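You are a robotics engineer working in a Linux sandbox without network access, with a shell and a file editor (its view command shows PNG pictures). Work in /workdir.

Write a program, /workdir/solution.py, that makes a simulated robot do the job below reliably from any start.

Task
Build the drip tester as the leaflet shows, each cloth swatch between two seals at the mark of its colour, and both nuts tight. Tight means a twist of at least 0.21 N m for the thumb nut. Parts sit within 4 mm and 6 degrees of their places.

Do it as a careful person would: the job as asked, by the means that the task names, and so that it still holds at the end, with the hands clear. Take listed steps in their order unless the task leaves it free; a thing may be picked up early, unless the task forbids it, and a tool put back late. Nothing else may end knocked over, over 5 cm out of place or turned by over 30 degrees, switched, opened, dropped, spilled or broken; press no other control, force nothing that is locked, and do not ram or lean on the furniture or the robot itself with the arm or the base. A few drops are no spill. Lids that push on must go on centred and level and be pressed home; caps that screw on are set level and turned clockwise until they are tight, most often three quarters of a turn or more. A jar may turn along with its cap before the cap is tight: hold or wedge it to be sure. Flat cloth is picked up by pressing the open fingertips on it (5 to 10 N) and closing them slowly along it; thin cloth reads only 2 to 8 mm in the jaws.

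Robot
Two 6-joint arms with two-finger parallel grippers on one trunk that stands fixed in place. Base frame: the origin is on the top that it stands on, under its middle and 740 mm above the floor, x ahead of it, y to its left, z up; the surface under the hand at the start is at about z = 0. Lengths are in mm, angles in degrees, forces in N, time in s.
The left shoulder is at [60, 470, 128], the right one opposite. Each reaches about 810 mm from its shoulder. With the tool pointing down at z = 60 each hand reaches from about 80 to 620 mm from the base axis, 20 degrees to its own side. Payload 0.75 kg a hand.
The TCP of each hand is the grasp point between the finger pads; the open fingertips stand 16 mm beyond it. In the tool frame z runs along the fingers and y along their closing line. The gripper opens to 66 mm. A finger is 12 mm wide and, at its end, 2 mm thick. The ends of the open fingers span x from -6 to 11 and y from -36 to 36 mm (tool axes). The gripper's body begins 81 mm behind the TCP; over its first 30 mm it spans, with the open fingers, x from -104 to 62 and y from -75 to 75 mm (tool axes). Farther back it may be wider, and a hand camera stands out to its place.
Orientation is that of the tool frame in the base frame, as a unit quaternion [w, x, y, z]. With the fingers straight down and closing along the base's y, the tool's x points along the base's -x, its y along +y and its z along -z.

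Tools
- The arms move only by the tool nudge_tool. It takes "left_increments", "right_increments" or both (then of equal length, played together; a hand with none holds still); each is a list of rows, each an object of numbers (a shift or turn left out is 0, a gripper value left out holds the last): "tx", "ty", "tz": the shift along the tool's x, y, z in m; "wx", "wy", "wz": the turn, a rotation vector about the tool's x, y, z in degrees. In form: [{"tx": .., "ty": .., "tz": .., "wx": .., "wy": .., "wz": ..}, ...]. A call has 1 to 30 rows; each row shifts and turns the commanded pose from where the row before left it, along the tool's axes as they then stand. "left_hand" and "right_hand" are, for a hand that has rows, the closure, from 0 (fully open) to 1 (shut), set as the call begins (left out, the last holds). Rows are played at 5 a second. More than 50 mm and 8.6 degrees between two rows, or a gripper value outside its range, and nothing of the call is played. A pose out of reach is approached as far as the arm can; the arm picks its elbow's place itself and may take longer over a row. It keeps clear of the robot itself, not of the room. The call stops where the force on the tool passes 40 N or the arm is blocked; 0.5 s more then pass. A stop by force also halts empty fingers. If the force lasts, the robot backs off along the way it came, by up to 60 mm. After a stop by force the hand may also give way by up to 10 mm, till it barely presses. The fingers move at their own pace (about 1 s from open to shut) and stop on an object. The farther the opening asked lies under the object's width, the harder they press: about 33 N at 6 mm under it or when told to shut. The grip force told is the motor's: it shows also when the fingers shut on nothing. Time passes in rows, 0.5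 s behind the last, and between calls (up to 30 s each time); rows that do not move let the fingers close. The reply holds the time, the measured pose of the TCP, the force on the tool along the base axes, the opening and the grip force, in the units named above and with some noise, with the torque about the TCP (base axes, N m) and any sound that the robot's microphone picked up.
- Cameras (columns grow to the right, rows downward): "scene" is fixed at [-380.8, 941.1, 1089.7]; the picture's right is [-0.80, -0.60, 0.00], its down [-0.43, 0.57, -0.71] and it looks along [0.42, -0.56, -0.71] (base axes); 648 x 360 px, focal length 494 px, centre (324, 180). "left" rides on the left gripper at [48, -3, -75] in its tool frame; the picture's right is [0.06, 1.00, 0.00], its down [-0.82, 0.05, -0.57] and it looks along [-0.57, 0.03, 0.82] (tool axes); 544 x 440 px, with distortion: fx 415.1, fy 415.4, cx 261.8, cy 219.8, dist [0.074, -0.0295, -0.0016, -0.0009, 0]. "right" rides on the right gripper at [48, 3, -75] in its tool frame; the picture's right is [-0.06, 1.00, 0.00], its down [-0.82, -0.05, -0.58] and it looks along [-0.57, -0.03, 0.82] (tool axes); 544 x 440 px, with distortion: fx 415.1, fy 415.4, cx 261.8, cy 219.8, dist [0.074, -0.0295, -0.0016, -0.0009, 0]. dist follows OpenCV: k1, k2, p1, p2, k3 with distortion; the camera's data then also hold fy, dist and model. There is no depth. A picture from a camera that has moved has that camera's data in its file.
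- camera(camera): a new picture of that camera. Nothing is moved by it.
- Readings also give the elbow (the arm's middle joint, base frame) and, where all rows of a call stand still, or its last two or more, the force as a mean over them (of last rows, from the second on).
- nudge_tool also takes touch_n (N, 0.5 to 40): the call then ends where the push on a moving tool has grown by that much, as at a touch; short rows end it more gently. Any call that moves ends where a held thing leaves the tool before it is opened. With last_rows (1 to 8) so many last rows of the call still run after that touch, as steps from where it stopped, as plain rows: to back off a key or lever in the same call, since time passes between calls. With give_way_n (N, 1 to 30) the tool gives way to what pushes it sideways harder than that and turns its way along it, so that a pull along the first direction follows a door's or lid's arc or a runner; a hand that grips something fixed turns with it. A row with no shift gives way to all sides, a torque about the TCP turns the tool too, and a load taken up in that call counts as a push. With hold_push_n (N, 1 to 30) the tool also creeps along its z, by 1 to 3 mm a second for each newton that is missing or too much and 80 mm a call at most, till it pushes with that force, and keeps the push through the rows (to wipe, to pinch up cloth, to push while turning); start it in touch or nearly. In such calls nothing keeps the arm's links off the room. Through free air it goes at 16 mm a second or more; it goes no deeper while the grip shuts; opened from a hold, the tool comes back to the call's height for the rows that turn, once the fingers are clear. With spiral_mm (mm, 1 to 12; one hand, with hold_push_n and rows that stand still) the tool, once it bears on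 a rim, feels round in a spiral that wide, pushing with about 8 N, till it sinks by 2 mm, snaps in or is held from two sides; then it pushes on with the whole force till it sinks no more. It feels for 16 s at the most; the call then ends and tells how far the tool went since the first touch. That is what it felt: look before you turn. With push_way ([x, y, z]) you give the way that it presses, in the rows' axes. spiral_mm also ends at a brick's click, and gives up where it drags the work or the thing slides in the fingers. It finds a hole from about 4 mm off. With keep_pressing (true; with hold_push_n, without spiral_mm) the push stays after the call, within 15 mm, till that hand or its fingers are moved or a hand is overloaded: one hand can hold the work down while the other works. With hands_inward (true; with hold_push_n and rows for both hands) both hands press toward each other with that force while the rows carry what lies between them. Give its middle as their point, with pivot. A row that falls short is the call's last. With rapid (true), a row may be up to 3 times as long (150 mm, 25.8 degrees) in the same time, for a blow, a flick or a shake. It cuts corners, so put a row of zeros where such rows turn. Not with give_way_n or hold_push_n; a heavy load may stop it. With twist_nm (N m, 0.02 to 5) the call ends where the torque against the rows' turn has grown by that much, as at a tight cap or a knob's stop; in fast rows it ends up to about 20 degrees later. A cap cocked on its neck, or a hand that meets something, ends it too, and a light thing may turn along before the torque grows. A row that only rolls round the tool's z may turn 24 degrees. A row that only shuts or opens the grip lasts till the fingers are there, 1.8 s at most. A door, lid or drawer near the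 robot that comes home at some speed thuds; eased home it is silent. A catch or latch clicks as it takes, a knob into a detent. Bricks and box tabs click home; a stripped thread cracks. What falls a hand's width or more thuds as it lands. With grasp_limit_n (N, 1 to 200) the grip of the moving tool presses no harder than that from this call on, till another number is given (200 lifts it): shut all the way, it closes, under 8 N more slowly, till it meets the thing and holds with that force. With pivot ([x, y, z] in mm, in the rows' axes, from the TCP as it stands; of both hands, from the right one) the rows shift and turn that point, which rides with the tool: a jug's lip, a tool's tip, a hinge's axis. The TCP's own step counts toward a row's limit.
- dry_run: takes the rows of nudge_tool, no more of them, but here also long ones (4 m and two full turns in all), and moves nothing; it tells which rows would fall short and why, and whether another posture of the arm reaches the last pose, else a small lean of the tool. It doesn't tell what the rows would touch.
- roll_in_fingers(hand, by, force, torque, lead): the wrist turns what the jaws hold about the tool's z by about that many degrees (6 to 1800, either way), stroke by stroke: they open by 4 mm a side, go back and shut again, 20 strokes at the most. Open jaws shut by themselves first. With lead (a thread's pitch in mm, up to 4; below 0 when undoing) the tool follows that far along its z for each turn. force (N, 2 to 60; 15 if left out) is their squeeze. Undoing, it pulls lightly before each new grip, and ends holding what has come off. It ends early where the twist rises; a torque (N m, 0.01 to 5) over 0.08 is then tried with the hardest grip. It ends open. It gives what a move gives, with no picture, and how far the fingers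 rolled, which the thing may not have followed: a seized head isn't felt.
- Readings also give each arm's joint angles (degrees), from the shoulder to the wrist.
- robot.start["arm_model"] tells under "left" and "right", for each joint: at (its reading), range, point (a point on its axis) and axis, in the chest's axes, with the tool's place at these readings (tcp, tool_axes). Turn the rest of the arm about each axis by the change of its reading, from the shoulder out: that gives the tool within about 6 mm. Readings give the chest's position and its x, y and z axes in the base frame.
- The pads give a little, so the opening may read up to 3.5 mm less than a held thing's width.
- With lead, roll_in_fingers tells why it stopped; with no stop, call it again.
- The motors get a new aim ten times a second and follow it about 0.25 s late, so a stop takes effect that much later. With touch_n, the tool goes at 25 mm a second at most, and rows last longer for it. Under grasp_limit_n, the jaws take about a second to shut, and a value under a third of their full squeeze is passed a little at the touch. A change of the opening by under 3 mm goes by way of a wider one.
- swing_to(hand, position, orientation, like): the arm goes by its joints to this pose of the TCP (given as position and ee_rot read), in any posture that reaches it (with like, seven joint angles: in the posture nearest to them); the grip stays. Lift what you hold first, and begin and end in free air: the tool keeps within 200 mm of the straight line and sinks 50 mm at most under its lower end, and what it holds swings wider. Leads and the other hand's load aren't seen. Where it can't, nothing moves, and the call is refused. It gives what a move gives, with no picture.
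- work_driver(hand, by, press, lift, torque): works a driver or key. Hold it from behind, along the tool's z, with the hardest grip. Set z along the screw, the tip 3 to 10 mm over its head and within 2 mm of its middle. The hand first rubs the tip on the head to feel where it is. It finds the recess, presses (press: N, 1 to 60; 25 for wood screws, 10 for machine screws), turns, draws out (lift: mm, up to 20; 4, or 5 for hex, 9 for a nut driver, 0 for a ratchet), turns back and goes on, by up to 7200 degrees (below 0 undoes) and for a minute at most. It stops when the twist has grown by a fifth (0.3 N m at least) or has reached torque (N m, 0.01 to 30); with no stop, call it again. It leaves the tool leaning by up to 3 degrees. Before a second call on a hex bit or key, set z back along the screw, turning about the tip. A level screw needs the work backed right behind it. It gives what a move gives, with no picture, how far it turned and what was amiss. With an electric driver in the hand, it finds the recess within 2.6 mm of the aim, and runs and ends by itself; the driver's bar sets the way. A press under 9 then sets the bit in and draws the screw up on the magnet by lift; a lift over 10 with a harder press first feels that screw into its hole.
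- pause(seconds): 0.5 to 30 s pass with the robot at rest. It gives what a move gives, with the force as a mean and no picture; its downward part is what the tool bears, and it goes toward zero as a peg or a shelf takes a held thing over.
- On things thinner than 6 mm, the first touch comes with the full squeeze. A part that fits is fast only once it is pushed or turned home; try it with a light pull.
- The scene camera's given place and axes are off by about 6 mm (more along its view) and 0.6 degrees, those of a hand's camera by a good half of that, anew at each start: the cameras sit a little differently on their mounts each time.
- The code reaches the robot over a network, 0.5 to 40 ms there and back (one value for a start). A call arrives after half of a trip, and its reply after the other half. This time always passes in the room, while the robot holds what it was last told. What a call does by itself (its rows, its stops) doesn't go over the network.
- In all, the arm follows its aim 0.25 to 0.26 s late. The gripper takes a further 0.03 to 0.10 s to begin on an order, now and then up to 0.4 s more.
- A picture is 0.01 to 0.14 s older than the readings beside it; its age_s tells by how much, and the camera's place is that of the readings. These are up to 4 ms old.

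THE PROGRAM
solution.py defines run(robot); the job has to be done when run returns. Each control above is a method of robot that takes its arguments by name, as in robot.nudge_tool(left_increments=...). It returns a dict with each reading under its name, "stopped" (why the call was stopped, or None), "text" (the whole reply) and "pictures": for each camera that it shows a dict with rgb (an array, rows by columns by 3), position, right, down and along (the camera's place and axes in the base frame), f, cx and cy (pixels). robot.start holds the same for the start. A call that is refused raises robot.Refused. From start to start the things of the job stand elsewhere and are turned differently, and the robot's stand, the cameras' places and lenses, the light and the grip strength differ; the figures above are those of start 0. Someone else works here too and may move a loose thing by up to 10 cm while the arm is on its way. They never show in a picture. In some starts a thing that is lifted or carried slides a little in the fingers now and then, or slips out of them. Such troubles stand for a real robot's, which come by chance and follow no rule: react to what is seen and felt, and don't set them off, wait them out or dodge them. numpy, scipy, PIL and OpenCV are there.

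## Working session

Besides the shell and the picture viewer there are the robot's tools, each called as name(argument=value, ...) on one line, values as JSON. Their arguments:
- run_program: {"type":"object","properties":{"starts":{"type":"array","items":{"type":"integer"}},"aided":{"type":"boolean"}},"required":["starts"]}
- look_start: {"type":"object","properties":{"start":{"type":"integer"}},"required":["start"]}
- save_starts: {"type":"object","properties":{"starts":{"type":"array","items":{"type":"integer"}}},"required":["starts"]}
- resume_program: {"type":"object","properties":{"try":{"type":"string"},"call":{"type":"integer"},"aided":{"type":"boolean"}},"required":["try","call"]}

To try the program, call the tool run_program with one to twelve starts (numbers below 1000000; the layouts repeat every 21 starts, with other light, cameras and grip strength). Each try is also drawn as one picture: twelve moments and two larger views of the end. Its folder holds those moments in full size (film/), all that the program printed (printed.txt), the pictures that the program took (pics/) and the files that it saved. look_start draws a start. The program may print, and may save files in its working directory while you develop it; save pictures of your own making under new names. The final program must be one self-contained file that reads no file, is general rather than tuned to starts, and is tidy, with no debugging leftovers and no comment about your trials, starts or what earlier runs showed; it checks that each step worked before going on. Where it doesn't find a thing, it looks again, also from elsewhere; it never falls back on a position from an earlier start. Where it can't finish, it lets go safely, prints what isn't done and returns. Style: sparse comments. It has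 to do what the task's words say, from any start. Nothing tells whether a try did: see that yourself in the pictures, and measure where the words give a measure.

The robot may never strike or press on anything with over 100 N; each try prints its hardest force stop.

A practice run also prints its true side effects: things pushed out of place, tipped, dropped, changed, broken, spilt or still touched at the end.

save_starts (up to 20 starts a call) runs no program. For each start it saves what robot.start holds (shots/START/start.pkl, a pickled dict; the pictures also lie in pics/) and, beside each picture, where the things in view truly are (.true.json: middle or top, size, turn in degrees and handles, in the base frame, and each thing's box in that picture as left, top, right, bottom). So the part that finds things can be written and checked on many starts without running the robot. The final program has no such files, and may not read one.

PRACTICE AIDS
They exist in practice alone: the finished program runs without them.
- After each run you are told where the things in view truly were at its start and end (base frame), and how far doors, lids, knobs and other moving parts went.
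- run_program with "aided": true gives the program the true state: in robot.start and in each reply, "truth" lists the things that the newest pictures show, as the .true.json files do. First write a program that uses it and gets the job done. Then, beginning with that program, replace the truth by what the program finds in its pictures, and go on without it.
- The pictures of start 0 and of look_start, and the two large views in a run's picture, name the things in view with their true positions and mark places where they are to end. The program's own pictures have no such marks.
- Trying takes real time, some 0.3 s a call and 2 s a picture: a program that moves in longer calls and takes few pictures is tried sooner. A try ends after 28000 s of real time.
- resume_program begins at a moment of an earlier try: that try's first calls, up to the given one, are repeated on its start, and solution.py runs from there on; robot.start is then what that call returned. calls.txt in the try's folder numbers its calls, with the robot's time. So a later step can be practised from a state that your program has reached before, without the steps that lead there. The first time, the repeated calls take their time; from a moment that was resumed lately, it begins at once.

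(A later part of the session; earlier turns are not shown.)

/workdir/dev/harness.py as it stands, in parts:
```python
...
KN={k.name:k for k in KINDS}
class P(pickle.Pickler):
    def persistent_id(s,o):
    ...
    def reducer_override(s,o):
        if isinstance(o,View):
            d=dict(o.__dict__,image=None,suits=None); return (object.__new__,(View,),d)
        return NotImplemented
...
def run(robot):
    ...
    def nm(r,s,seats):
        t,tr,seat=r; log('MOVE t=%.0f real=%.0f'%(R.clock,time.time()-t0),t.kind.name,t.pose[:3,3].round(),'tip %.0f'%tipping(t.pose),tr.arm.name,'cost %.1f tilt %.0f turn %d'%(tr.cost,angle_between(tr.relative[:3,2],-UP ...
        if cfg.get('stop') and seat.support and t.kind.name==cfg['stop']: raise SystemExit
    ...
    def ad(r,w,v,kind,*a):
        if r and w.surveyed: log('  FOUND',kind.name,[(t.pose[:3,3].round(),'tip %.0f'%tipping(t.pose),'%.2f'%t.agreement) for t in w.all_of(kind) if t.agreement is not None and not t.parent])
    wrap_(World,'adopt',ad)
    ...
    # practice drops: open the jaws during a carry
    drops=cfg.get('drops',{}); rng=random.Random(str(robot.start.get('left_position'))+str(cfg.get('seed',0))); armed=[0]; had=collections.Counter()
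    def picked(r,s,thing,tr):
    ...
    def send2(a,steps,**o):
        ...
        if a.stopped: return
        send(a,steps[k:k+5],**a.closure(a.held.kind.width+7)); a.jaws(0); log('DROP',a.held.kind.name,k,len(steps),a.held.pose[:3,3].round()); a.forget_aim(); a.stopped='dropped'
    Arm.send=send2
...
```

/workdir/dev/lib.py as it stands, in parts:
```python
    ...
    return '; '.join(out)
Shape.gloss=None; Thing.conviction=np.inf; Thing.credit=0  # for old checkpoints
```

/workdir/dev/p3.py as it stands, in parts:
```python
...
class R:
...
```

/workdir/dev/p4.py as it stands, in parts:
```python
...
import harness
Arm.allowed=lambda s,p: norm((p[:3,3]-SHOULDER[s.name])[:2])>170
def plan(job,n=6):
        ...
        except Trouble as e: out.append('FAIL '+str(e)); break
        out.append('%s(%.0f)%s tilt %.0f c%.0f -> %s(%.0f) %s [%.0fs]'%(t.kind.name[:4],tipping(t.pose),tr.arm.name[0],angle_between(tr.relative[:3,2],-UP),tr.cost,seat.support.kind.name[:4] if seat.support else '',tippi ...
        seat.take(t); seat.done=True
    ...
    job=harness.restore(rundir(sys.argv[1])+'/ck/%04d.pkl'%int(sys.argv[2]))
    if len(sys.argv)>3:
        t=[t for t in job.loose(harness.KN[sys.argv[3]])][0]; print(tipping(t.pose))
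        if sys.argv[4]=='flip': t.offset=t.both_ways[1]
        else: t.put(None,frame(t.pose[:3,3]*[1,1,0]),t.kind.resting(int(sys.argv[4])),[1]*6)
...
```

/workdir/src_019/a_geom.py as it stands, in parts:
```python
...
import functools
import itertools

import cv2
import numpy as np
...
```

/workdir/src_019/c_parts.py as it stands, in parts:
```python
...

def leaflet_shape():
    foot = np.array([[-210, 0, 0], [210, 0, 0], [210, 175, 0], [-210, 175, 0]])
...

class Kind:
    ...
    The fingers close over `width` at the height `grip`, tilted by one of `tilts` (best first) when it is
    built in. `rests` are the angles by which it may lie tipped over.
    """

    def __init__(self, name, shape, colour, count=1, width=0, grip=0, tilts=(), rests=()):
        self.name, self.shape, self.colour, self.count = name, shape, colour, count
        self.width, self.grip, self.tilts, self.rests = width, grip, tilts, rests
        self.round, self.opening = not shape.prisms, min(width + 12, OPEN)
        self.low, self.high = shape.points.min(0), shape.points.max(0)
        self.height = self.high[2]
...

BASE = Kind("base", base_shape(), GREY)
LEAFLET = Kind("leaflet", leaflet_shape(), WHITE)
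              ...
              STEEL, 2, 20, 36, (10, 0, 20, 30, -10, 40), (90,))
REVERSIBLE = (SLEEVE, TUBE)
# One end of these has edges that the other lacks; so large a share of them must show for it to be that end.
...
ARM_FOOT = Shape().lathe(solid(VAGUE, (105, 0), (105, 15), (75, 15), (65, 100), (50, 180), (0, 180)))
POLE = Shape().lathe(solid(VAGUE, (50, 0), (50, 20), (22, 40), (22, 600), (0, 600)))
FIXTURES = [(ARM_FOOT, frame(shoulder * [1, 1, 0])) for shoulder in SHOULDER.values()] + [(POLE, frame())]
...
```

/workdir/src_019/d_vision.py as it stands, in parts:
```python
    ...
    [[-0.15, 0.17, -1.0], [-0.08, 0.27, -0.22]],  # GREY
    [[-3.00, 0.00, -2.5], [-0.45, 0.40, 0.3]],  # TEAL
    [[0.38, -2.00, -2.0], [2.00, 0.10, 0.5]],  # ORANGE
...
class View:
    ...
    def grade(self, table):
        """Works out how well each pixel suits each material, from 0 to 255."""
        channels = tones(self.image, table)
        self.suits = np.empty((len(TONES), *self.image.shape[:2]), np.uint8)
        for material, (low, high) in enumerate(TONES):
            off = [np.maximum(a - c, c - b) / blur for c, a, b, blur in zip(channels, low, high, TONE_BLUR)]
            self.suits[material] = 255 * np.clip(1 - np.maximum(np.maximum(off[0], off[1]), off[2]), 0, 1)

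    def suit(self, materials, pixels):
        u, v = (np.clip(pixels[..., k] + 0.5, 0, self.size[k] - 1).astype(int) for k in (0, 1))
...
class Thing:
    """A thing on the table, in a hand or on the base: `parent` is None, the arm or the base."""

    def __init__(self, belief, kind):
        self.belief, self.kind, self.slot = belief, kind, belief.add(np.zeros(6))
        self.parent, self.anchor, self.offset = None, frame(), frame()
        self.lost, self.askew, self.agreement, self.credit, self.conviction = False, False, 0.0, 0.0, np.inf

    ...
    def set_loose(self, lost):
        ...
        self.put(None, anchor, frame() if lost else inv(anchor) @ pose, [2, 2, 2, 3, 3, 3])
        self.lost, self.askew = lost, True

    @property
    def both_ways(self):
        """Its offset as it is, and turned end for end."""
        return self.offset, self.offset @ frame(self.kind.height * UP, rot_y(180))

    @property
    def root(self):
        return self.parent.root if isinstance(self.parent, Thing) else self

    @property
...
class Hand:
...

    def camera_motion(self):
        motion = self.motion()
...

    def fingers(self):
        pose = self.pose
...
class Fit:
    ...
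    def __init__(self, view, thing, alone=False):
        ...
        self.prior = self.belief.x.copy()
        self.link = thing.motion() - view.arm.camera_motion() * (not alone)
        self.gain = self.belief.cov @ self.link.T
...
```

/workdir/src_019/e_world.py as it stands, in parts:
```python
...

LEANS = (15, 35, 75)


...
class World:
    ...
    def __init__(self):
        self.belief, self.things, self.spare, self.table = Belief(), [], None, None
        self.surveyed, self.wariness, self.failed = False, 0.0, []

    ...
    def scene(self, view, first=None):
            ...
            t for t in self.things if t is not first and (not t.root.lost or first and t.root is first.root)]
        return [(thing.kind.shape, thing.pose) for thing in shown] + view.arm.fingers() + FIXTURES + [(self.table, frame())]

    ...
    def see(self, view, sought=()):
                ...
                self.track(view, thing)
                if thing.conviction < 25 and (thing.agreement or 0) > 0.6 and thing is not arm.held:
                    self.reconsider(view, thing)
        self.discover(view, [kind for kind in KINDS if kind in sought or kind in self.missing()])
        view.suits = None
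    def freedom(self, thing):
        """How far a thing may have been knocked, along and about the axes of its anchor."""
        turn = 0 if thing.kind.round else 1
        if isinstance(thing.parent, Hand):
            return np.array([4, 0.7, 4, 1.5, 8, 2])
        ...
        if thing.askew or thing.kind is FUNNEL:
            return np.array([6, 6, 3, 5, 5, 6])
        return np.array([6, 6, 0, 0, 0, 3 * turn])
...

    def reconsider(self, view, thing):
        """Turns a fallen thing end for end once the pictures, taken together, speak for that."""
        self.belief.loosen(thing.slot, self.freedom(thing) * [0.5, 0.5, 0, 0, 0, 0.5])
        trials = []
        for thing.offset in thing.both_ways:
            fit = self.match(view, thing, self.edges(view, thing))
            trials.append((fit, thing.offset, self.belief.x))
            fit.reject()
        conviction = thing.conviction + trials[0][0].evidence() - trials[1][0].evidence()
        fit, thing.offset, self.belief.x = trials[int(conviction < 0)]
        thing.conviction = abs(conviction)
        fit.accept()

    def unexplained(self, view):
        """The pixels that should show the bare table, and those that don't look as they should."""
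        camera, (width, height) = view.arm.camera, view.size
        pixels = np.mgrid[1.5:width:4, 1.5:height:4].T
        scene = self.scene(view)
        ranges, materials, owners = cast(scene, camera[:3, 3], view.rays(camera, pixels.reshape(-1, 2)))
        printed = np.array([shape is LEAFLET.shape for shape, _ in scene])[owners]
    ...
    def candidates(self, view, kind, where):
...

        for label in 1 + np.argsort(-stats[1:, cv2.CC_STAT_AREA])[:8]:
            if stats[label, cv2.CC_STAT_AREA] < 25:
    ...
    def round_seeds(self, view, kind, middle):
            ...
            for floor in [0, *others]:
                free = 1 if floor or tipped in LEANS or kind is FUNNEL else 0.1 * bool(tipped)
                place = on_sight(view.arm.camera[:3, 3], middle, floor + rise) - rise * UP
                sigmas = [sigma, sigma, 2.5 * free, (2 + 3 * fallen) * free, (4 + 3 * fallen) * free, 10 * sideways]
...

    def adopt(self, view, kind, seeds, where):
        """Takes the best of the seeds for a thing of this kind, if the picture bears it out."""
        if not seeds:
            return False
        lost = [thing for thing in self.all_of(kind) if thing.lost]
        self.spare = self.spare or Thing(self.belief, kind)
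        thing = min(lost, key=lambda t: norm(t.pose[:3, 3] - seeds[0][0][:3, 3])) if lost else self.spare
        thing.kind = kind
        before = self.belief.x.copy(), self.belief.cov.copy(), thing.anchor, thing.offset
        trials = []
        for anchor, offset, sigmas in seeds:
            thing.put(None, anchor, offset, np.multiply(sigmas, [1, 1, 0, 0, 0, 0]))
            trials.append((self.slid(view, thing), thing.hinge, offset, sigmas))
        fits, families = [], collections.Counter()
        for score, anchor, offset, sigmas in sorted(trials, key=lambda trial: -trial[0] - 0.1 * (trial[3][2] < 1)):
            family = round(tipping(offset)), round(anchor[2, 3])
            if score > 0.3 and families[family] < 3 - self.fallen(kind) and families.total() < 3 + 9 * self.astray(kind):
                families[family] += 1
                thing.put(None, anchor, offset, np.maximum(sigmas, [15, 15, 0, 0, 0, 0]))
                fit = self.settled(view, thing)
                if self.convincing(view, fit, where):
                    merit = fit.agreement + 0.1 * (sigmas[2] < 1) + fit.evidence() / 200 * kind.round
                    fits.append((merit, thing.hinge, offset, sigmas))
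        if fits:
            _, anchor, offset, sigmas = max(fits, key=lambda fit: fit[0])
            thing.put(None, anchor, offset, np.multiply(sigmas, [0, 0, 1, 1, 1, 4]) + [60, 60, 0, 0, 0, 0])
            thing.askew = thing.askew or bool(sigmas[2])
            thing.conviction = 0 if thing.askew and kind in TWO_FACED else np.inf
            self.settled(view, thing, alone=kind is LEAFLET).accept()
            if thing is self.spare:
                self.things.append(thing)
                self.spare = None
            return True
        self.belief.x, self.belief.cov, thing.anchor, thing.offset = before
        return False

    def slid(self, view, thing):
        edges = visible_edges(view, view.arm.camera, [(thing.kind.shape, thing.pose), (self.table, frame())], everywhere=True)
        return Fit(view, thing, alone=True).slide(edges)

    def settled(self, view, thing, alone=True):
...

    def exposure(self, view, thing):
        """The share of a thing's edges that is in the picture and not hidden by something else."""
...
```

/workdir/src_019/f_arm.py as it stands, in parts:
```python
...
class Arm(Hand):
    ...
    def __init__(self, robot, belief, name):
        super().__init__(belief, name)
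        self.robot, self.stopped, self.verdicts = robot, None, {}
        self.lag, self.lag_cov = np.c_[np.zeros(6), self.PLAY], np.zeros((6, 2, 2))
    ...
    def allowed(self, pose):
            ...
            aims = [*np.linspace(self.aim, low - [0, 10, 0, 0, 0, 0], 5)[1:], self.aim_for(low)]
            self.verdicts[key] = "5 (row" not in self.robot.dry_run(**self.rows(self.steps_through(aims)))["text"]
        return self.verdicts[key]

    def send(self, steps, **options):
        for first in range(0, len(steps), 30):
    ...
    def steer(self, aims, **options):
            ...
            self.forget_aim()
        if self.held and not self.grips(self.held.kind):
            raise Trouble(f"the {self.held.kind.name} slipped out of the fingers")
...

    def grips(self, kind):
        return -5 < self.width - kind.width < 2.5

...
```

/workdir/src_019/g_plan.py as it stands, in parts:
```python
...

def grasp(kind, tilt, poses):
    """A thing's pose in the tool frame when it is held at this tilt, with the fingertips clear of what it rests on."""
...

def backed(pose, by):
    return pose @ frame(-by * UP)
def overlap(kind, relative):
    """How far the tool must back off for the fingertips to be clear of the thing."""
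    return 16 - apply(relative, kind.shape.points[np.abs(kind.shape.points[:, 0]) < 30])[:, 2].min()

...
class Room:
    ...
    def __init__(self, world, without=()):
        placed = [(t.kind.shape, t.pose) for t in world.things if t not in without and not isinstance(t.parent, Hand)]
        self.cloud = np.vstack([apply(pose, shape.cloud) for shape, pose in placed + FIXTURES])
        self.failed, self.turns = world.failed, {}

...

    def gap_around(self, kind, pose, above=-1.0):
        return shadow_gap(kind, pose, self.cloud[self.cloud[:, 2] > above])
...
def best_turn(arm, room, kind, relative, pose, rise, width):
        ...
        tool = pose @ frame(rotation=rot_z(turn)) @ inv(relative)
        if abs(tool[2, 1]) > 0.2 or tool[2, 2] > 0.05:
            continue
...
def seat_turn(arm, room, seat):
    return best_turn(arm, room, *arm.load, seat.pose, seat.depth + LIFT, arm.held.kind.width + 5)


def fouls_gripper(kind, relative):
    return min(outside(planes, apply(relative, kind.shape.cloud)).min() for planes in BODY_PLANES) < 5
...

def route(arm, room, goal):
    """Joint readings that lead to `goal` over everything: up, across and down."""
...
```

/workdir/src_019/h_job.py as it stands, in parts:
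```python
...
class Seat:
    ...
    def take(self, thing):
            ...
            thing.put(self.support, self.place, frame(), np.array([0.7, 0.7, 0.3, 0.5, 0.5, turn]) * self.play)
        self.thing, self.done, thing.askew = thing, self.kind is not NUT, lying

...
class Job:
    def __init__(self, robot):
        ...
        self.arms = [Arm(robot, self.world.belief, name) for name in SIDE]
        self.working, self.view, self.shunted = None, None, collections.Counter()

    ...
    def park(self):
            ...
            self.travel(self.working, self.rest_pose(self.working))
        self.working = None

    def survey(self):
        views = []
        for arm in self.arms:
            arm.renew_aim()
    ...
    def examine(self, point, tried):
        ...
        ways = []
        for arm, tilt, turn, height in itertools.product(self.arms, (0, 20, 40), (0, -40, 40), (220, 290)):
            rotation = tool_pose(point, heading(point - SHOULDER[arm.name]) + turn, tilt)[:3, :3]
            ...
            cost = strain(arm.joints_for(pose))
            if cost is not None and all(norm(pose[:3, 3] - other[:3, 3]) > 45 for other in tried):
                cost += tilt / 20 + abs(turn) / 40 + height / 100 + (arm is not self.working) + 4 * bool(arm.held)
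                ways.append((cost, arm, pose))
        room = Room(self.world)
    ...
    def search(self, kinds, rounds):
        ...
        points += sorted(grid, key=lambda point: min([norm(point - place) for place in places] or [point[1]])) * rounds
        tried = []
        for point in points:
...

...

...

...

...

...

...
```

View /workdir/tmp/m.png

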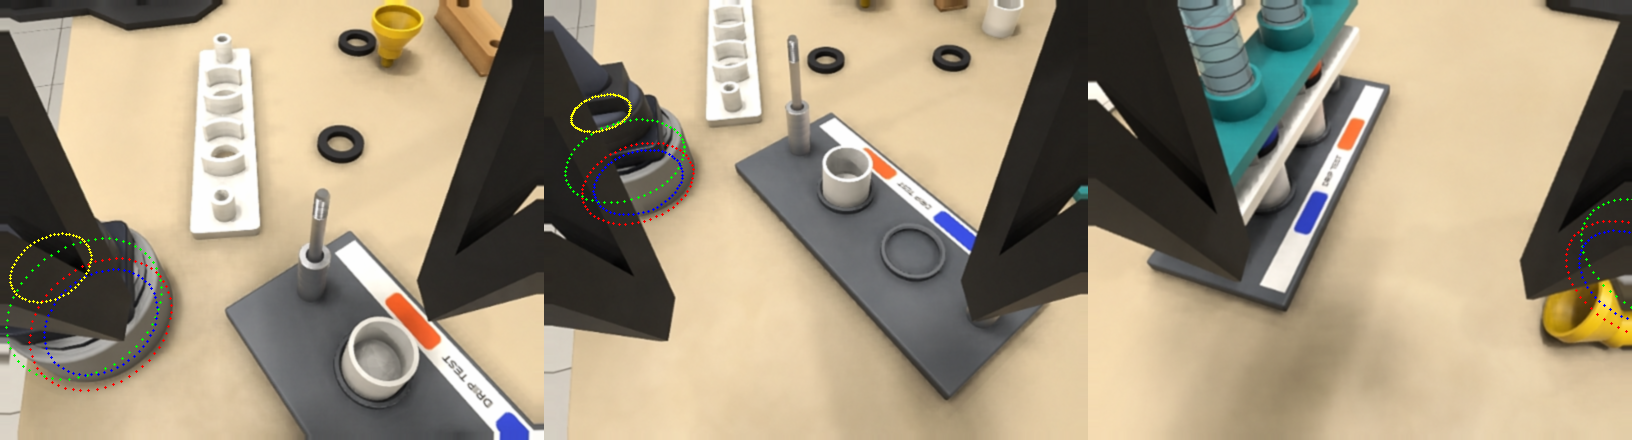

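```bash
cd /workdir/dev; cat ed.py; cat > /tmp/e1.py <<'E'
from ed import *
sub('a','import itertools\n','import itertools\nimport types\n')
# parts
sub('c','''    built in. `rests` are the angles by which it may lie tipped over.
    """

    def __init__(self, name, shape, colour, count=1, width=0, grip=0, tilts=(), rests=()):''','''    built in. `rests` are the angles by which it may lie tipped over, and `holds` other places (a frame with
    y along the closing line, and the width there) by which to get it out of a tight spot.
    """

    def __init__(self, name, shape, colour, count=1, width=0, grip=0, tilts=(), rests=(), holds=()):''')
sub('c','''        self.round, self.opening = not shape.prisms, min(width + 12, OPEN)
''','''        self.round, self.holds = not shape.prisms, [(frame(grip * UP), width), *holds]
''')
between('c','BASE = Kind("base"','REVERSIBLE =','''def off_centre(width, grip):
    return [(frame([end * x, 0, grip]), width) for x in (20, 40) for end in ENDS]


def by_ends(radius, height):
    return [(frame(height / 2 * UP, rot_x(90 * end)) @ frame(max(0, radius - 10) * UP), height) for end in ENDS]


def ring_kind(name, shape, colour, count):
    return Kind(name, shape, colour, count, 44, 6, (10, 0, 20, -10, 30), (90,), by_ends(22, 8))


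BASE = Kind("base", base_shape(), GREY)
LEAFLET = Kind("leaflet", leaflet_shape(), WHITE)
BLOCK = Kind("wooden block", Shape().slab((122, 40), 0, 26, WOOD, 4, pair(STATION, 7.9)), WOOD)
LOWER = Kind("white plate", white_shape(), WHITE, 1, 56, 6, (10, 0, 20, 30, 40), (), off_centre(56, 6))
UPPER = Kind("teal plate", teal_shape(), TEAL, 1, 56, 6, (10, 0, 20, 30, 40), (), off_centre(56, 6))
YOKE = Kind("yoke", yoke_shape(), GREY, 1, 42, 14, (20, 10, 30, 0, 40, 50), (), off_centre(42, 14))
FUNNEL = Kind("funnel", funnel_shape(), YELLOW, 2, 52, 52, (20, 30, 10, 40, 50), (68, 180), [(frame(16 * UP), 22.8)])
TUBE = Kind("tube", Shape().lathe(pipe(15, 12.5, 0, 120, GLASS)), GLASS, 2, 30, 92, (0, 10, 20, -10, -20, 30, 40), (90,),
            [(frame(z * UP), 30) for z in (60, 110)])
CUP = Kind("cup", cup_shape(), WHITE, 2, 40, 26, (10, 0, 20, 30, -10, 40, -20), (90, 180), by_ends(20, 36))
SEAL = ring_kind("seal", Shape().lathe(pipe(22, 13.5, 0, 8, BLACK)), BLACK, 4)
BLUE_HOOP = ring_kind("blue hoop", hoop_shape(BLUE), BLUE, 1)
ORANGE_HOOP = ring_kind("orange hoop", hoop_shape(ORANGE), ORANGE, 1)
NUT = Kind("nut", nut_shape(), BRASS, 2, 30, 9, (0,), (90, 180), by_ends(12, 15.5))
SLEEVE = Kind("sleeve", sleeve_shape(), STEEL, 2, 20, 36, (10, 0, 20, 30, -10, 40), (90,), by_ends(10, 50))
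''')
sub('c','''def leaflet_shape():''','''def funnel_shape():
    return Shape().lathe(solid(YELLOW, (3, 0), (5.5, 0), (5.5, 13.5), (11.4, 13.5), (11.4, 21.5), (26, 48),
                               (26, 56), (23, 56), (23, 48), (4, 17.5), (3, 0)))


def cup_shape():
    return Shape(WHITE).lathe([(0, 0, WHITE), (20, 0, MIRROR)] + solid(WHITE, (20, 36), (17, 36), (17, 3), (0, 3)))


def nut_shape():
    return Shape().lathe(solid(BRASS, (4.7, 0), (8.6, 0), (8.6, 4.5), (15, 4.5), (15, 15.5), (4.7, 15.5), (4.7, 0)))


def sleeve_shape():
    return Shape(STEEL).lathe([(5, 0, STEEL), (10, 0, MIRROR), (10, 50, STEEL), (5, 50, BORE), (5, 0, BORE)])


def leaflet_shape():''')
sub('c','(50, 0), (50, 20), (22, 40), (22, 600)','(53, 0), (53, 48), (43, 50), (40, 95), (22, 105), (22, 600)')
# vision
sub('d','[[-3.00, 0.00, -2.5], [-0.45, 0.40, 0.3]]','[[-3.00, 0.00, -2.5], [-0.34, 0.40, 0.3]]')
sub('d','''        channels = tones(self.image, table)
        self.suits = np.empty((len(TONES), *self.image.shape[:2]), np.uint8)
        for material, (low, high) in enumerate(TONES):
''','''        blue = self.image[..., 2:]
        glare = np.where((self.image > 250) & (blue <= 250), np.maximum(self.image, blue * table / table[2]), self.image)
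        plain, unclipped = tones(self.image, table), tones(glare, table)
        self.suits = np.empty((len(TONES), *self.image.shape[:2]), np.uint8)
        for material, (low, high) in enumerate(TONES):
            channels = unclipped if material == TABLE else plain
''')
sub('d','''    def suit(self, materials, pixels):''','''    def frozen(self):
        """A copy whose camera stays where it is now believed to be."""
        view = copy.copy(self)
        view.arm = types.SimpleNamespace(camera=self.arm.camera, fingers=self.arm.fingers, camera_motion=0)
        return view

    def suit(self, materials, pixels):''')
sub('d','''    """A thing on the table, in a hand or on the base: `parent` is None, the arm or the base."""''','''    """A thing on the table, in a hand or on the base: `parent` is None, the arm or the base.

    It is `askew` if it need not lie flat on the table; `views` are the pictures of it since it fell.
    """''')
sub('d','self.lost, self.askew, self.agreement, self.credit, self.conviction = False, False, 0.0, 0.0, np.inf','self.lost, self.askew, self.agreement, self.credit, self.views = False, False, 0.0, 0.0, []')
sub('d','self.lost, self.askew = lost, True','self.lost, self.askew, self.views = lost, True, []')
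between('d','    @property\n    def both_ways','    @property\n    def root','''    @property
    def centre(self):
        return apply(self.pose, self.kind.shape.centre)

    @property
    def doubtful(self):
        return 0 < len(self.views) < 3 and not self.lost

''')
sub('d','    def camera_motion(self):','    @property\n    def camera_motion(self):')
sub('d','    def fingers(self):','    @property\n    def fingers(self):')
sub('d','view.arm.camera_motion() * (not alone)','(0 if alone else view.arm.camera_motion)')
# world
sub('e','LEANS = (15, 35, 75)\n','LEANS = (15, 35, 70)\nASKEW = np.array([6, 6, 3, 5, 5, 6])\n')
sub('e','self.surveyed, self.wariness, self.failed = False, 0.0, []','self.surveyed, self.wariness, self.failed, self.seats = False, 0.0, [], []')
sub('e','view.arm.fingers()','view.arm.fingers')
sub('e','''                if thing.conviction < 25 and (thing.agreement or 0) > 0.6 and thing is not arm.held:
                    self.reconsider(view, thing)
''','''                if thing.doubtful:
                    self.reconsider(view, thing)
''')
sub('e','''        turn = 0 if thing.kind.round else 1
''','''        turn = 1 if tipping(thing.offset) % 180 or not thing.kind.round else 0
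''')
sub('e','            return np.array([6, 6, 3, 5, 5, 6])','            return ASKEW')
between('e','    def reconsider(self','    def unexplained','''    def reconsider(self, view, thing):
        """Chooses anew how a fallen thing lies, by this picture and the earlier ones together."""
        kind, askew, agreement, eye = thing.kind, thing.askew, thing.agreement, view.arm.camera[:3, 3]
        if self.exposure(view, thing) < 0.4 or any(norm(eye - other.arm.camera[:3, 3]) < 45 for other in thing.views):
            return
        thing.lost = thing.askew = True
        level = frame(thing.pose[:3, 3] * [1, 1, 0], rot_z(heading(thing.pose[:3, 0]))), frame(), [8, 8, 0, 0, 0, 3]
        seeds = [(thing.hinge, thing.offset, ASKEW)] + (self.round_seeds(view, kind, thing.centre) if kind.round else [level])
        if not self.adopt(view, kind, seeds, np.logical_or(*self.unexplained(view))) and (agreement is None or agreement > 0.5):
            thing.lost, thing.askew, thing.agreement = False, askew, agreement

    def hiding(self, eye, point):
        """How much of the ground round a point is hidden from an eye."""
        rays = point + circle(0, 0, 20, 0)[0] - eye
        lengths = norm(rays, axis=1)
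        scene = [(t.kind.shape, t.pose) for t in self.things if not t.root.lost and not isinstance(t.parent, Hand)]
        return np.mean(cast(scene + FIXTURES, eye, rays / lengths[:, None])[0] < lengths - 45)

''')
sub('e','''        for label in 1 + np.argsort(-stats''','''        for seat in self.seats:
            if fallen and seat.kind is kind and not seat.thing and view.shows(view.project(view.arm.camera, seat.pose[:3, 3])):
                yield [(seat.pose, frame(), ASKEW / 2)]
        for label in 1 + np.argsort(-stats''')
sub('e','''                free = 1 if floor or tipped in LEANS or kind is FUNNEL else 0.1 * bool(tipped)
''','''                free = bool(floor or tipped in LEANS or kind is FUNNEL)
''')
between('e','    def adopt(self','    def exposure','''    def adopt(self, view, kind, seeds, where):
        """Takes the best of the seeds for a thing of this kind, if the pictures bear it out."""
        if not seeds:
            return False
        lost, fallen = [thing for thing in self.all_of(kind) if thing.lost], self.fallen(kind)
        self.spare = self.spare or Thing(self.belief, kind)
        thing = min(lost, key=lambda t: norm(t.pose[:3, 3] - seeds[0][0][:3, 3])) if lost else self.spare
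        thing.kind = kind
        earlier = thing.views[-2:] if norm((thing.pose - seeds[0][0])[:2, 3]) < 40 + kind.height / 2 else []
        before = self.belief.x.copy(), self.belief.cov.copy(), thing.anchor, thing.offset, thing.lost
        trials = []
        for anchor, offset, sigmas in seeds:
            thing.put(None, anchor, offset, np.multiply(sigmas, [1, 1, 0, 0, 0, 0]))
            trials.append((self.slid(view, thing), thing.hinge, offset, sigmas))
        fits, families = [], collections.Counter()
        for score, anchor, offset, sigmas in sorted(trials, key=lambda trial: -trial[0] - 0.1 * (trial[3][2] < 1)):
            family = round(tipping(offset)), round(anchor[2, 3]), heading(anchor[:3, 0]) // 90 * fallen
            if score > 0.3 and families[family] < 3 - 2 * fallen and families.total() < 3 + 12 * self.astray(kind):
                families[family] += 1
                thing.put(None, anchor, offset, np.maximum(sigmas, [15, 15, 0, 0, 0, 0]))
                fit = self.settled(view, thing)
                if self.convincing(view, fit, where):
                    merit = self.merit(fit, earlier) + 0.1 * (sigmas[2] < 1)
                    fits += [(merit, thing.hinge, offset, sigmas)] * (not fallen or self.borne(thing))
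        if not fits:
            self.belief.x, self.belief.cov, thing.anchor, thing.offset, thing.lost = before
            return False
        _, anchor, offset, sigmas = max(fits, key=lambda fit: fit[0])
        thing.put(None, anchor, offset, np.multiply(sigmas, [0, 0, 1, 1, 1, 4]) + [60, 60, 0, 0, 0, 0])
        thing.askew, upset = bool(sigmas[2]), fallen or self.surveyed and tipping(offset) > 0
        self.settled(view, thing, alone=kind is LEAFLET).accept()
        thing.views = (earlier + [view.frozen()]) * bool(upset)
        if thing is self.spare:
            self.things.append(thing)
            self.spare = None
        return True

    def slid(self, view, thing):
        raised = thing.hinge[2, 3] > 10
        scene = self.scene(view, thing) if raised else [(thing.kind.shape, thing.pose), (self.table, frame())]
        return Fit(view, thing, alone=True).slide(visible_edges(view, view.arm.camera, scene, everywhere=True))

    def settled(self, view, thing, alone=True):
        fit = Fit(view, thing, alone)
        if thing.kind.round or not alone:
            fit.unsettled = fit.spread * 1e-4
        for _ in range(1 + alone):
            fit.settle(self.edges(view, thing))
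        return fit

    def merit(self, fit, earlier):
        """How well a fit does in its own picture and, carried on from there, in earlier ones."""
        fits, thing = [fit], fit.thing
        for view in earlier:
            fits[-1].accept()
            thing.lost = True
            self.belief.loosen(thing.slot, [1.5, 1.5, 0, 0, 0, 0])
            fits.append(self.match(view, thing, self.edges(view, thing)))
        return np.mean([fit.agreement + fit.evidence() / 200 * thing.kind.round for fit in fits])

    def borne(self, thing):
        """Whether a thing can lie like this: at rest on the table, or against something else."""
        points = apply(thing.pose, thing.kind.shape.cloud)
        lowest = points[:, 2].min()
        resting = lowest < 6 and min(abs(tipping(thing.pose) - rest) for rest in (0, *thing.kind.rests)) < 10
        gaps = [outside(other.kind.planes, apply(inv(other.pose), points)).min() for other in self.things if other is not thing]
        gaps += [norm((points - pose[:3, 3])[:, :2], axis=1).min() - shape.points[:, 0].max() for shape, pose in FIXTURES]
        return bool(lowest > -7 and (resting or min(gaps) < 6))

    def convincing(self, view, fit, where):
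        thing, kind, fallen = fit.thing, fit.thing.kind, self.fallen(fit.thing.kind)
        if fit.agreement < (0.6 if fallen else 0.7) or fit.count < 12 or fit.vagueness() > 3.5:
            return False
        needed = 0.1 if kind is LEAFLET else 0.6 if kind.round and not self.astray(kind) else 0.35
        centre = thing.centre
        crowded = norm(centre[:2]) < 55 or not fallen and any(
            outside(other.kind.planes, apply(inv(other.pose), [centre]))[0] < -3
            for other in self.things if not other.lost and not other.parent)
        reach = min(norm(centre - shoulder) for shoulder in SHOULDER.values())
        placed = self.on_table(centre, 10 if fallen else 25) and (thing.pose[0, 1] > 0.8 if kind is LEAFLET else reach < 650)
        return (placed and not crowded and self.exposure(view, thing) > needed + self.wariness
                and self.filling(view, thing) > 0.5 + self.wariness and (not fallen or self.filling(view, thing, where) > 0.3))

''')
# arm
sub('f','self.robot, self.stopped, self.verdicts = robot, None, {}','self.robot, self.stopped, self.verdicts, self.span = robot, None, {}, 0')
between('f','            self.verdicts[key] = "5 (row"','    def send(','''            self.verdicts[key] = self.robot.dry_run(**self.rows(self.steps_through(aims)))["text"]
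        return "other arm" in self.verdicts[key] or not any(f"(row {row}" in self.verdicts[key] for row in (4, 5))

''')
sub('f','not self.grips(self.held.kind)','not self.grips(self.span)')
sub('f','''    def grips(self, kind):
        return -5 < self.width - kind.width < 2.5''','''    def grips(self, width):
        return -min(5, 0.45 * width) < self.width - width < 2.5''')
# plan
between('g','def grasp(kind','def backed','''def opening_for(width):
    return min(width + 12, OPEN)


def grasp(kind, hold, tilt, poses):
    """A thing's pose in the tool frame when it is held at this tilt, with the fingertips clear of what it rests on."""
    relative = frame(PAD * [kind is not NUT, 1, 1]) @ inv(hold @ tool_pose((0, 0, 0), 0, tilt))
    for pose in poses:
        up = rot_y(-np.copysign(tipping(pose), tilt)) @ UP
        gap = (apply(inv(relative), [[-6, 0, 16], [10, 0, 16]]) @ up).min() - (kind.shape.points @ up).min()
        relative = relative @ frame(min(0, gap - 1.2) * up)
    return relative


def grasps(kind, start, seat):
    """Ways to hold a thing from its pose `start` to a seat: a penalty, its pose in the tool frame, the width held."""
    if seat.support and seat.support.kind is not BLOCK:
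        yield from ((rank, grasp(kind, kind.holds[0][0], tilt, [start]), kind.width) for rank, tilt in enumerate(kind.tilts))
        return
    ends = [start, seat.pose]
    leans = {tilt: max(abs(abs(tilt) - tipping(pose)) for pose in ends) for tilt in range(-175, 180, 5)}
    tilts = sorted((abs(lean - 8) / 12 + (tilt < 0), tilt) for tilt, lean in leans.items()
                   if lean < 62 and (tilt % 10 == 0 or min(leans.values()) > 30))
    for rank, (hold, width) in enumerate(kind.holds):
        if tipping(hold) < 45:
            yield from ((penalty + (5 + rank / 2) * bool(rank), grasp(kind, hold, tilt, ends), width) for penalty, tilt in tilts)
        else:
            yield 6, grasp(kind, hold, 0, []), width


''')
sub('g','''    return 16 - apply(relative, kind.shape.points[np.abs(kind.shape.points[:, 0]) < 30])[:, 2].min()''','''    between = kind.round | (np.abs(kind.shape.points[:, 0] - apply(inv(relative), PAD)[0]) < 30)
    return 16 - apply(relative, kind.shape.points[between])[:, 2].min()''')
between('g','        placed = [(t.kind.shape','        self.failed, self.turns','''        things = [thing for thing in world.things if thing not in without and not isinstance(thing.parent, Hand)]
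        clouds = {thing: apply(thing.pose, thing.kind.shape.cloud) for thing in things}
        self.cloud = np.vstack([*clouds.values(), *(apply(pose, shape.cloud) for shape, pose in FIXTURES)])
        self.loose = np.vstack([np.zeros((0, 3)), *(clouds[t] for t in things if t.kind.width and not t.parent and not t.lost)])
''')
sub('g','''    def gap_around(self''','''    def covers(self, kind, pose):
        """Whether something loose lies on, or reaches over, a thing at this pose."""
        above = self.loose[:, 2] > apply(pose, kind.shape.points)[:, 2].max() + 2
        return shadow_gap(kind, pose, self.loose[above]) < (1 if kind.height < 10 else -4)

    def way_out(self, arm):
        """The poses by which a hand takes up what it grips: straight up or, from under something, first aside."""

        def gap(poses):
            joints = [arm.joints_for(pose) for pose in poses]
            return min(-99 if q is None else self.clearance(arm, pose, q, arm.width, arm.load) for pose, q in zip(poses, joints))

        def lifts(aside):
            return [shifted(arm.pose, share * aside + rise * UP) for share, rise in ((0.5, 3), (1, 6), (1, LIFT), (1, 50))]

        ways = [lifts(rot_z(angle) @ [45, 0, 0]) for angle in range(0, 360, 30)]
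        plain = lifts(np.zeros(3))[2:]
        aside = max(ways, key=lambda way: gap(way) + gap(way[1:]) / 10) if gap(plain) < -2 else None
        return aside[1:3] if aside and gap(aside[1:]) > 0 else plain[:1]

    def gap_around(self''')
sub('g','abs(tool[2, 1]) > 0.2 or','abs(tool[2, 1]) > (0.3 if tipping(pose) > 60 else 0.65) or')
sub('g','seat.depth + LIFT, arm.held.kind.width + 5)','seat.depth + LIFT, arm.span + 5)')
between('g','def fouls_gripper','def route(','''def fouls_gripper(kind, relative, width):
    points = apply(relative, kind.shape.cloud)
    return (min(outside(planes, points).min() for planes in BODY_PLANES) < 5
            or outside(FINGER_PLANES, np.c_[points[:, 0], np.abs(points[:, 1]) - width / 2, points[:, 2]]).min() < -1.5)


Transfer = collections.namedtuple("Transfer", "cost arm relative turn width", defaults=(np.inf, None, None, None, None))


def cheapest(ways):
    return min(ways, key=lambda way: way[0])


def best_transfer(arms, room, kind, start, seat):
    """The cheapest way to take a thing from the pose `start` to a seat in one go."""
    best = Transfer()
    for penalty, relative, width in () if room.covers(kind, start) else grasps(kind, start, seat):
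        for arm in arms if penalty < best.cost and not fouls_gripper(kind, relative, width) else ():
            cost, turn = best_turn(arm, room, kind, relative, start, LIFT, opening_for(width))
            if cost + penalty < best.cost:
                cost += penalty + best_turn(arm, room, kind, relative, seat.pose, seat.depth + LIFT, width + 5)[0]
                best = cheapest([best, Transfer(cost, arm, relative, turn, width)])
    return best


''')
# job
sub('h','self.thing, self.done, thing.askew = thing, self.kind is not NUT, lying','self.thing, self.done, thing.askew, thing.views = thing, self.kind is not NUT, False, []')
sub('h','self.working, self.view, self.shunted = None, None, collections.Counter()','self.working, self.view, self.slipped, self.shunted = None, None, None, collections.Counter()')
sub('h','''        self.working = None

''','''        self.working = None
        for arm in self.arms:
            arm.verdicts = {key: text for key, text in arm.verdicts.items() if "other arm" not in text}

''')
sub('h','(0, 20, 40), (0, -40, 40), (220, 290))','(0, -20, 20, 40), (0, -40, 40, -80, 80), (220, 290))')
sub('h','''> 45 for other in tried):
                cost += tilt / 20 + abs(turn) / 40 + height / 100 + (arm is not self.working) + 4 * bool(arm.held)
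                ways.append((cost, arm, pose))''','''> 60 for other in tried):
                cost += abs(tilt) / 20 + abs(turn) / 40 + height / 100 + (arm is not self.working) + 4 * bool(arm.held)
                ways.append((cost + 5 * self.world.hiding(apply(pose, MOUNT[arm.name][:3, 3]), point), arm, pose))''')
sub('h','''        tried = []
        for point in points:
            if set(kinds) & set(self.world.missing()):
                for thing in gone:
                    thing.askew = thing.askew or thing.lost and len(tried) > 3 and thing.kind.width > 0
                self.examine(point, tried)
''','''        tried = []
        for point in points or [None]:
            for thing in self.world.things:
                for _ in range(3):
                    if thing.kind in kinds and thing.doubtful:
                        self.examine(thing.centre, tried)
            if point is None or not set(kinds) & set(self.world.missing()):
                break
            for thing in gone:
                thing.askew = thing.askew or thing.lost and len(tried) > 3 and thing.kind.width > 0
            self.examine(point, tried)
''')
sub('h','self.travel(arm, pose, kind.opening)','self.travel(arm, pose, opening_for(transfer.width))')
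sub('h','''        arm, kind, start = transfer.arm, thing.kind, thing.pose
        clear = overlap(kind, transfer.relative)
''','''        arm, kind, thing.views = transfer.arm, thing.kind, []
        clear = overlap(kind, transfer.relative)
''')
sub('h','''        if not arm.grips(kind):
            raise''','''        if not arm.grips(transfer.width):
            raise''')
sub('h','apply(relative, kind.grip * UP)[1]','apply(relative @ inv(transfer.relative), PAD)[1]')
sub('h','''        arm.held = thing
        arm.straight(shifted(arm.pose, LIFT * UP))
''','''        arm.held, arm.span = thing, transfer.width
        for pose in Room(self.world).way_out(arm):
            arm.straight(pose)
''')
sub('h','arm.jaws(thing.kind.width + 6)','arm.jaws(arm.span + 6)')
sub('h','''        if arm.held and not arm.grips(arm.held.kind):
            arm.held.set_loose(lost=True)
            arm.held = None''','''        if arm.held and not arm.grips(arm.span):
            arm.held.set_loose(lost=True)
            self.slipped, arm.held = arm.held, None''')
sub('h','if not arm.grips(NUT):','if not arm.grips(NUT.width):')
sub('h','and arm.grips(NUT)','and arm.grips(NUT.width)')
sub('h','opening, ahead = NUT.width + 12,','opening, ahead = opening_for(NUT.width),')
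sub('h','offsets, costs = thing.both_ways, []','offsets, costs = [thing.offset, thing.offset @ frame(thing.kind.height * UP, rot_y(180))], []')
sub('h','''    def advance(self, step, afresh):
        """Makes one move toward filling the seats of a step."""
        self.find(BASE)
        seats = [seat for seat in step if not seat.done]
''','''    def review(self, step):
        """After a fall, finds what has fallen and checks that it has upset nothing."""
        kind, self.slipped = self.slipped.kind, None
        self.search([kind], rounds=0)
        below = [] if any(seat.thing for seat in step) else self.steps[self.steps.index(step) - 1]
        for seat in below + step:
            if seat.done and seat.kind is not NUT:
                self.examine(seat.pose[:3, 3], [])
                self.confirm(seat)

    def advance(self, step, afresh):
        """Makes one move toward filling the seats of a step."""
        self.find(BASE)
        seats = self.world.seats = [seat for seat in step if not seat.done]
        if self.slipped:
            return self.review(step)
''')
between('h','        for step in self.steps:\n            moves','    def withdraw','''        moves, troubles = collections.Counter(), collections.defaultdict(list)
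        while undone := [number for number, step in enumerate(self.steps) if not all(seat.done for seat in step)]:
            number, step = undone[0], self.steps[undone[0]]
            moves[number] += 1
            if moves[number] > PATIENCE:
                raise Defeat("; ".join(dict.fromkeys(troubles[number])) or "too many moves")
            try:
                self.advance(step, afresh=len(troubles[number]) % 2 == 0)
                for seat in step:
                    if seat.done and seat.kind is not NUT:
                        self.confirm(seat)
            except Trouble as trouble:
                troubles[number].append(str(trouble))
                self.recover()

''')
E
python /tmp/e1.py 2>&1 || (cp /tmp/e1.py ./e1.py; python e1.py; rm e1.py); df -h /workdir | tail -1
```

```text
def sub(f,a,b):
    f='/workdir/src/'+{'a':'a_geom','b':'b_shapes','c':'c_parts','d':'d_vision','e':'e_world','f':'f_arm','g':'g_plan','h':'h_job'}[f]+'.py'
    s=open(f).read(); assert s.count(a)==1,(f,s.count(a),a); open(f,'w').write(s.replace(a,b))
def between(f,a,z,b):
    f='/workdir/src/'+{'a':'a_geom','b':'b_shapes','c':'c_parts','d':'d_vision','e':'e_world','f':'f_arm','g':'g_plan','h':'h_job'}[f]+'.py'
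    s=open(f).read(); assert s.count(a)==1,(f,s.count(a),a); i=s.index(a); j=s.index(z,i+len(a)) if z else len(s); open(f,'w').write(s[:i]+b+s[j:])
Traceback (most recent call last):
  File "/tmp/e1.py", line 1, in <module>
    from ed import *
ModuleNotFoundError: No module named 'ed'
/dev/vda        252G  5.6G   76G   7% /
```

```bash
cd /workdir/dev; export OMP_NUM_THREADS=1 OPENBLAS_NUM_THREADS=1; python - <<'E'
from ed import *
sub('h','for point in points or [None]:','for point in [*points, None]:')
sub('e','turn = 1 if tipping(thing.offset) % 180 or not thing.kind.round else 0','turn = int(1 < tipping(thing.offset) < 179 or not thing.kind.round)')
s=open('harness.py').read()
s=s.replace("""        if isinstance(o,View):
""","""        if isinstance(o,View) and isinstance(o.arm,types.SimpleNamespace):
            return (thaw,(dict(o.__dict__,image=None,suits=None),zlib.compress(pickle.dumps((o.image.astype(np.float16),o.suits)),1)))
        if isinstance(o,View):
""").replace("class P(","import zlib\ndef thaw(d,z):\n    v=object.__new__(View); v.__dict__.update(d); im,v.suits=pickle.loads(zlib.decompress(z)); v.image=im.astype(np.float32); return v\nclass P(")
s=s.replace("'%.2f'%t.agreement) for t in w.all_of(kind) if t.agreement is not None and not t.parent])","'%.2f'%t.agreement,len(t.views)) for t in w.all_of(kind) if t.agreement is not None and not t.parent and (t.views or kind.count==1)])")
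s=s.replace("tr.turn),'->'","tr.turn),'w%.0f'%tr.width*(tr.width!=t.kind.width),'->'").replace("'peek')","'peek','review')")
s=s.replace("a.held.kind.width+7","a.span+7")
open('harness.py','w').write(s)
s=open('lib.py').read()
s=s.replace("Thing.conviction=np.inf;","Thing.views=[]; World.seats=[]; Arm.span=0; Job.slipped=None;")
open('lib.py','w').write(s)
E
cat > d3.py <<'E'
# replay a run of see checkpoints, carrying the fallen things' state on: d3.py run call... [run call...]
from replay import *
ims=[]; run=None
def state(t): return (t.kind.name,t.pose[:3,3].round().tolist(),'c',t.centre.round().tolist(),'tip %.0f'%tipping(t.pose),'lost' if t.lost else '%.2f'%(t.agreement or -1),len(t.views))
for a in sys.argv[1:]:
    if '_' in a: run=a; L=load(run,False); w=None; continue
    k=int(a); t0=time.time()
    if w is None:
        w,v=seen(run,k,L); lost=[t for t in w.things if t.lost]; arms={v.arm.name:v.arm}
    else:
        p=list([r for n,_,_,r,_ in L if n==k][0]['pictures'].items())[0]; rr=[r for n,_,_,r,_ in L if n<k and 'left_position' in r][-1]
        if p[0] not in arms: continue
        arm=arms[p[0]]; arm.read(rr); p[1]['rgb']=cv2.imread(p[1]['file'])[:,:,::-1].copy(); v=View(p[1],arm)
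    conv=World.convincing; mer=World.merit
    def m2(s,fit,earlier):
        r=mer(s,fit,earlier); t=fit.thing
        if os.environ.get('V'): print('     ',t.kind.name,t.centre.round(),'tip %.0f ag %.2f n %d ev %.0f merit %.2f'%(tipping(t.pose),fit.agreement,fit.count,fit.evidence(),r),len(earlier),s.borne(t))
        return r
    World.merit=m2; w.see(v); World.merit=mer
    print(run,a,'%.1fs'%(time.time()-t0),*[state(t) for t in lost])
    v.grade(v.arm.table); ims.append(cv2.resize(overlay(w,v),None,fx=.5,fy=.5,interpolation=cv2.INTER_AREA)); cv2.putText(ims[-1],run+' '+a,(2,16),0,.55,(0,0,255),1)
ims+=[0*ims[0]]*(-len(ims)%3 if len(ims)>3 else 0)
cv2.imwrite('/workdir/tmp/m.png',np.vstack([np.hstack(ims[i:i+3]) for i in range(0,len(ims),3)]))
E
cd ..; python dev/d3.py 19_54 186 191 194 196 19_56 404 406 409 414 19_57 404 668 670 | cut -c1-260
```

```text
19_54 186 2.0s ('cup', [178.0, -78.0, 16.0], 'c', [178.0, -78.0, 34.0], 'tip 0', '1.00', 1)
19_54 191 2.0s ('cup', [178.0, -78.0, 16.0], 'c', [178.0, -78.0, 34.0], 'tip 1', '1.00', 2)
19_54 194 2.2s ('cup', [179.0, -77.0, 14.0], 'c', [179.0, -77.0, 32.0], 'tip 1', '0.94', 3)
19_54 196 0.3s ('cup', [179.0, -77.0, 15.0], 'c', [179.0, -78.0, 33.0], 'tip 1', '1.00', 3)
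19_56 404 0.8s ('teal plate', [343.0, -196.0, 25.0], 'c', [341.0, -197.0, 39.0], 'tip 11', '0.77', 1) ('tube', [169.0, -237.0, 0.0], 'c', [169.0, -237.0, 60.0], 'tip 0', 'lost', 0)
19_56 406 0.5s ('teal plate', [344.0, -197.0, 27.0], 'c', [339.0, -197.0, 40.0], 'tip 19', '0.86', 2) ('tube', [169.0, -236.0, 0.0], 'c', [169.0, -236.0, 60.0], 'tip 0', 'lost', 0)
19_56 409 0.3s ('teal plate', [344.0, -197.0, 26.0], 'c', [340.0, -197.0, 39.0], 'tip 19', '0.87', 2) ('tube', [169.0, -236.0, 0.0], 'c', [169.0, -236.0, 60.0], 'tip 0', 'lost', 0)
19_56 414 0.4s ('teal plate', [344.0, -197.0, 26.0], 'c', [340.0, -197.0, 39.0], 'tip 18', '0.84', 2) ('tube', [169.0, -236.0, 0.0], 'c', [169.0, -236.0, 60.0], 'tip 0', 'lost', 0)
19_57 404 1.3s ('nut', [328.0, -350.0, 15.0], 'c', [320.0, -352.0, 15.0], 'tip 90', '0.91', 1)
19_57 668 1.4s ('nut', [319.0, -354.0, 15.0], 'c', [319.0, -354.0, 8.0], 'tip 180', '0.88', 2)
19_57 670 0.5s ('nut', [320.0, -354.0, 15.0], 'c', [320.0, -354.0, 8.0], 'tip 180', '0.95', 2)
```

```bash
cd /workdir; export OMP_NUM_THREADS=1 OPENBLAS_NUM_THREADS=1; python - <<'E'
s=open('dev/p4.py').read()
s=s.replace("tilt %.0f c%.0f ->","tilt %.0f w%.0f at %s c%.0f ->").replace("-UP),tr.cost","-UP),tr.width,apply(inv(tr.relative),PAD).round(),tr.cost")
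s=s.replace("t.offset=t.both_ways[1]","t.offset=t.offset@frame(t.kind.height*UP,rot_y(180))")
s=s.replace("    if len(sys.argv)>3:","    job.shunted.clear()\n    if len(sys.argv)>3:")
s=s.replace("[:2])>170","[:2])>170 and norm(p[:2,3])>60")
open('dev/p4.py','w').write(s)
E
r(){ echo "== $*"; timeout 280 python dev/p4.py "$@" 2>&1 | tail -7; }; (r 19_60 366; r 19_61 477; r 19_65 771) > tmp/o1.txt & (r 19_63 1441; r 19_57 726 nut 180; r 19_56 388) > tmp/o2.txt; wait; cat tmp/o1.txt tmp/o2.txt; ls runs/019_start56/ck | grep -v see | tail -14 | tr '\n' ' '
```

```text
== 19_60 366
oran(26)r tilt 10 w44 at [0. 0. 6.] c5 -> whit(0) [ 261. -158.] [1s]
== 19_61 477
FAIL the white plate can't be got at
== 19_65 771
FAIL the funnel can't be got at
== 19_63 1441
yoke(13)r tilt 30 w42 at [ 0.  0. 14.] c7 -> teal(1) [291.  81.] [0s]
== 19_57 726 nut 180
99.35030622515576
nut(180)r tilt 170 w30 at [2. 0. 7.] c0 -> (180) [ 440. -500.] [19s]
nut(180)r tilt 135 w30 at [1. 0. 4.] c6 -> (90) [ 457. -593.] [10s]
nut(90)r tilt 45 w30 at [-1.  0. 11.] c6 -> (0) [180. -40.] [4s]
nut(0)l tilt 0 w30 at [-2.  0.  9.] c0 -> base(0) [305.  27.] [0s]
== 19_56 388
Traceback (most recent call last):
  File "/workdir/dev/p4.py", line 15, in <module>
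    job=harness.restore(rundir(sys.argv[1])+'/ck/%04d.pkl'%int(sys.argv[2]))
  File "/workdir/dev/harness.py", line 24, in restore
    u=U(open(f,'rb')); u.robot=robot; return u.load()
        ~~~~^^^^^^^^
FileNotFoundError: [Errno 2] No such file or directory: '/workdir/runs/019_start56/ck/0388.pkl'
0272.pkl 0298.pkl 0318.pkl 0350.pkl 0401.pkl 0407.pkl 0412.pkl 0417.pkl 0422.pkl 0427.pkl 0432.pkl 0437.pkl 0442.pkl 0446.pkl 
```

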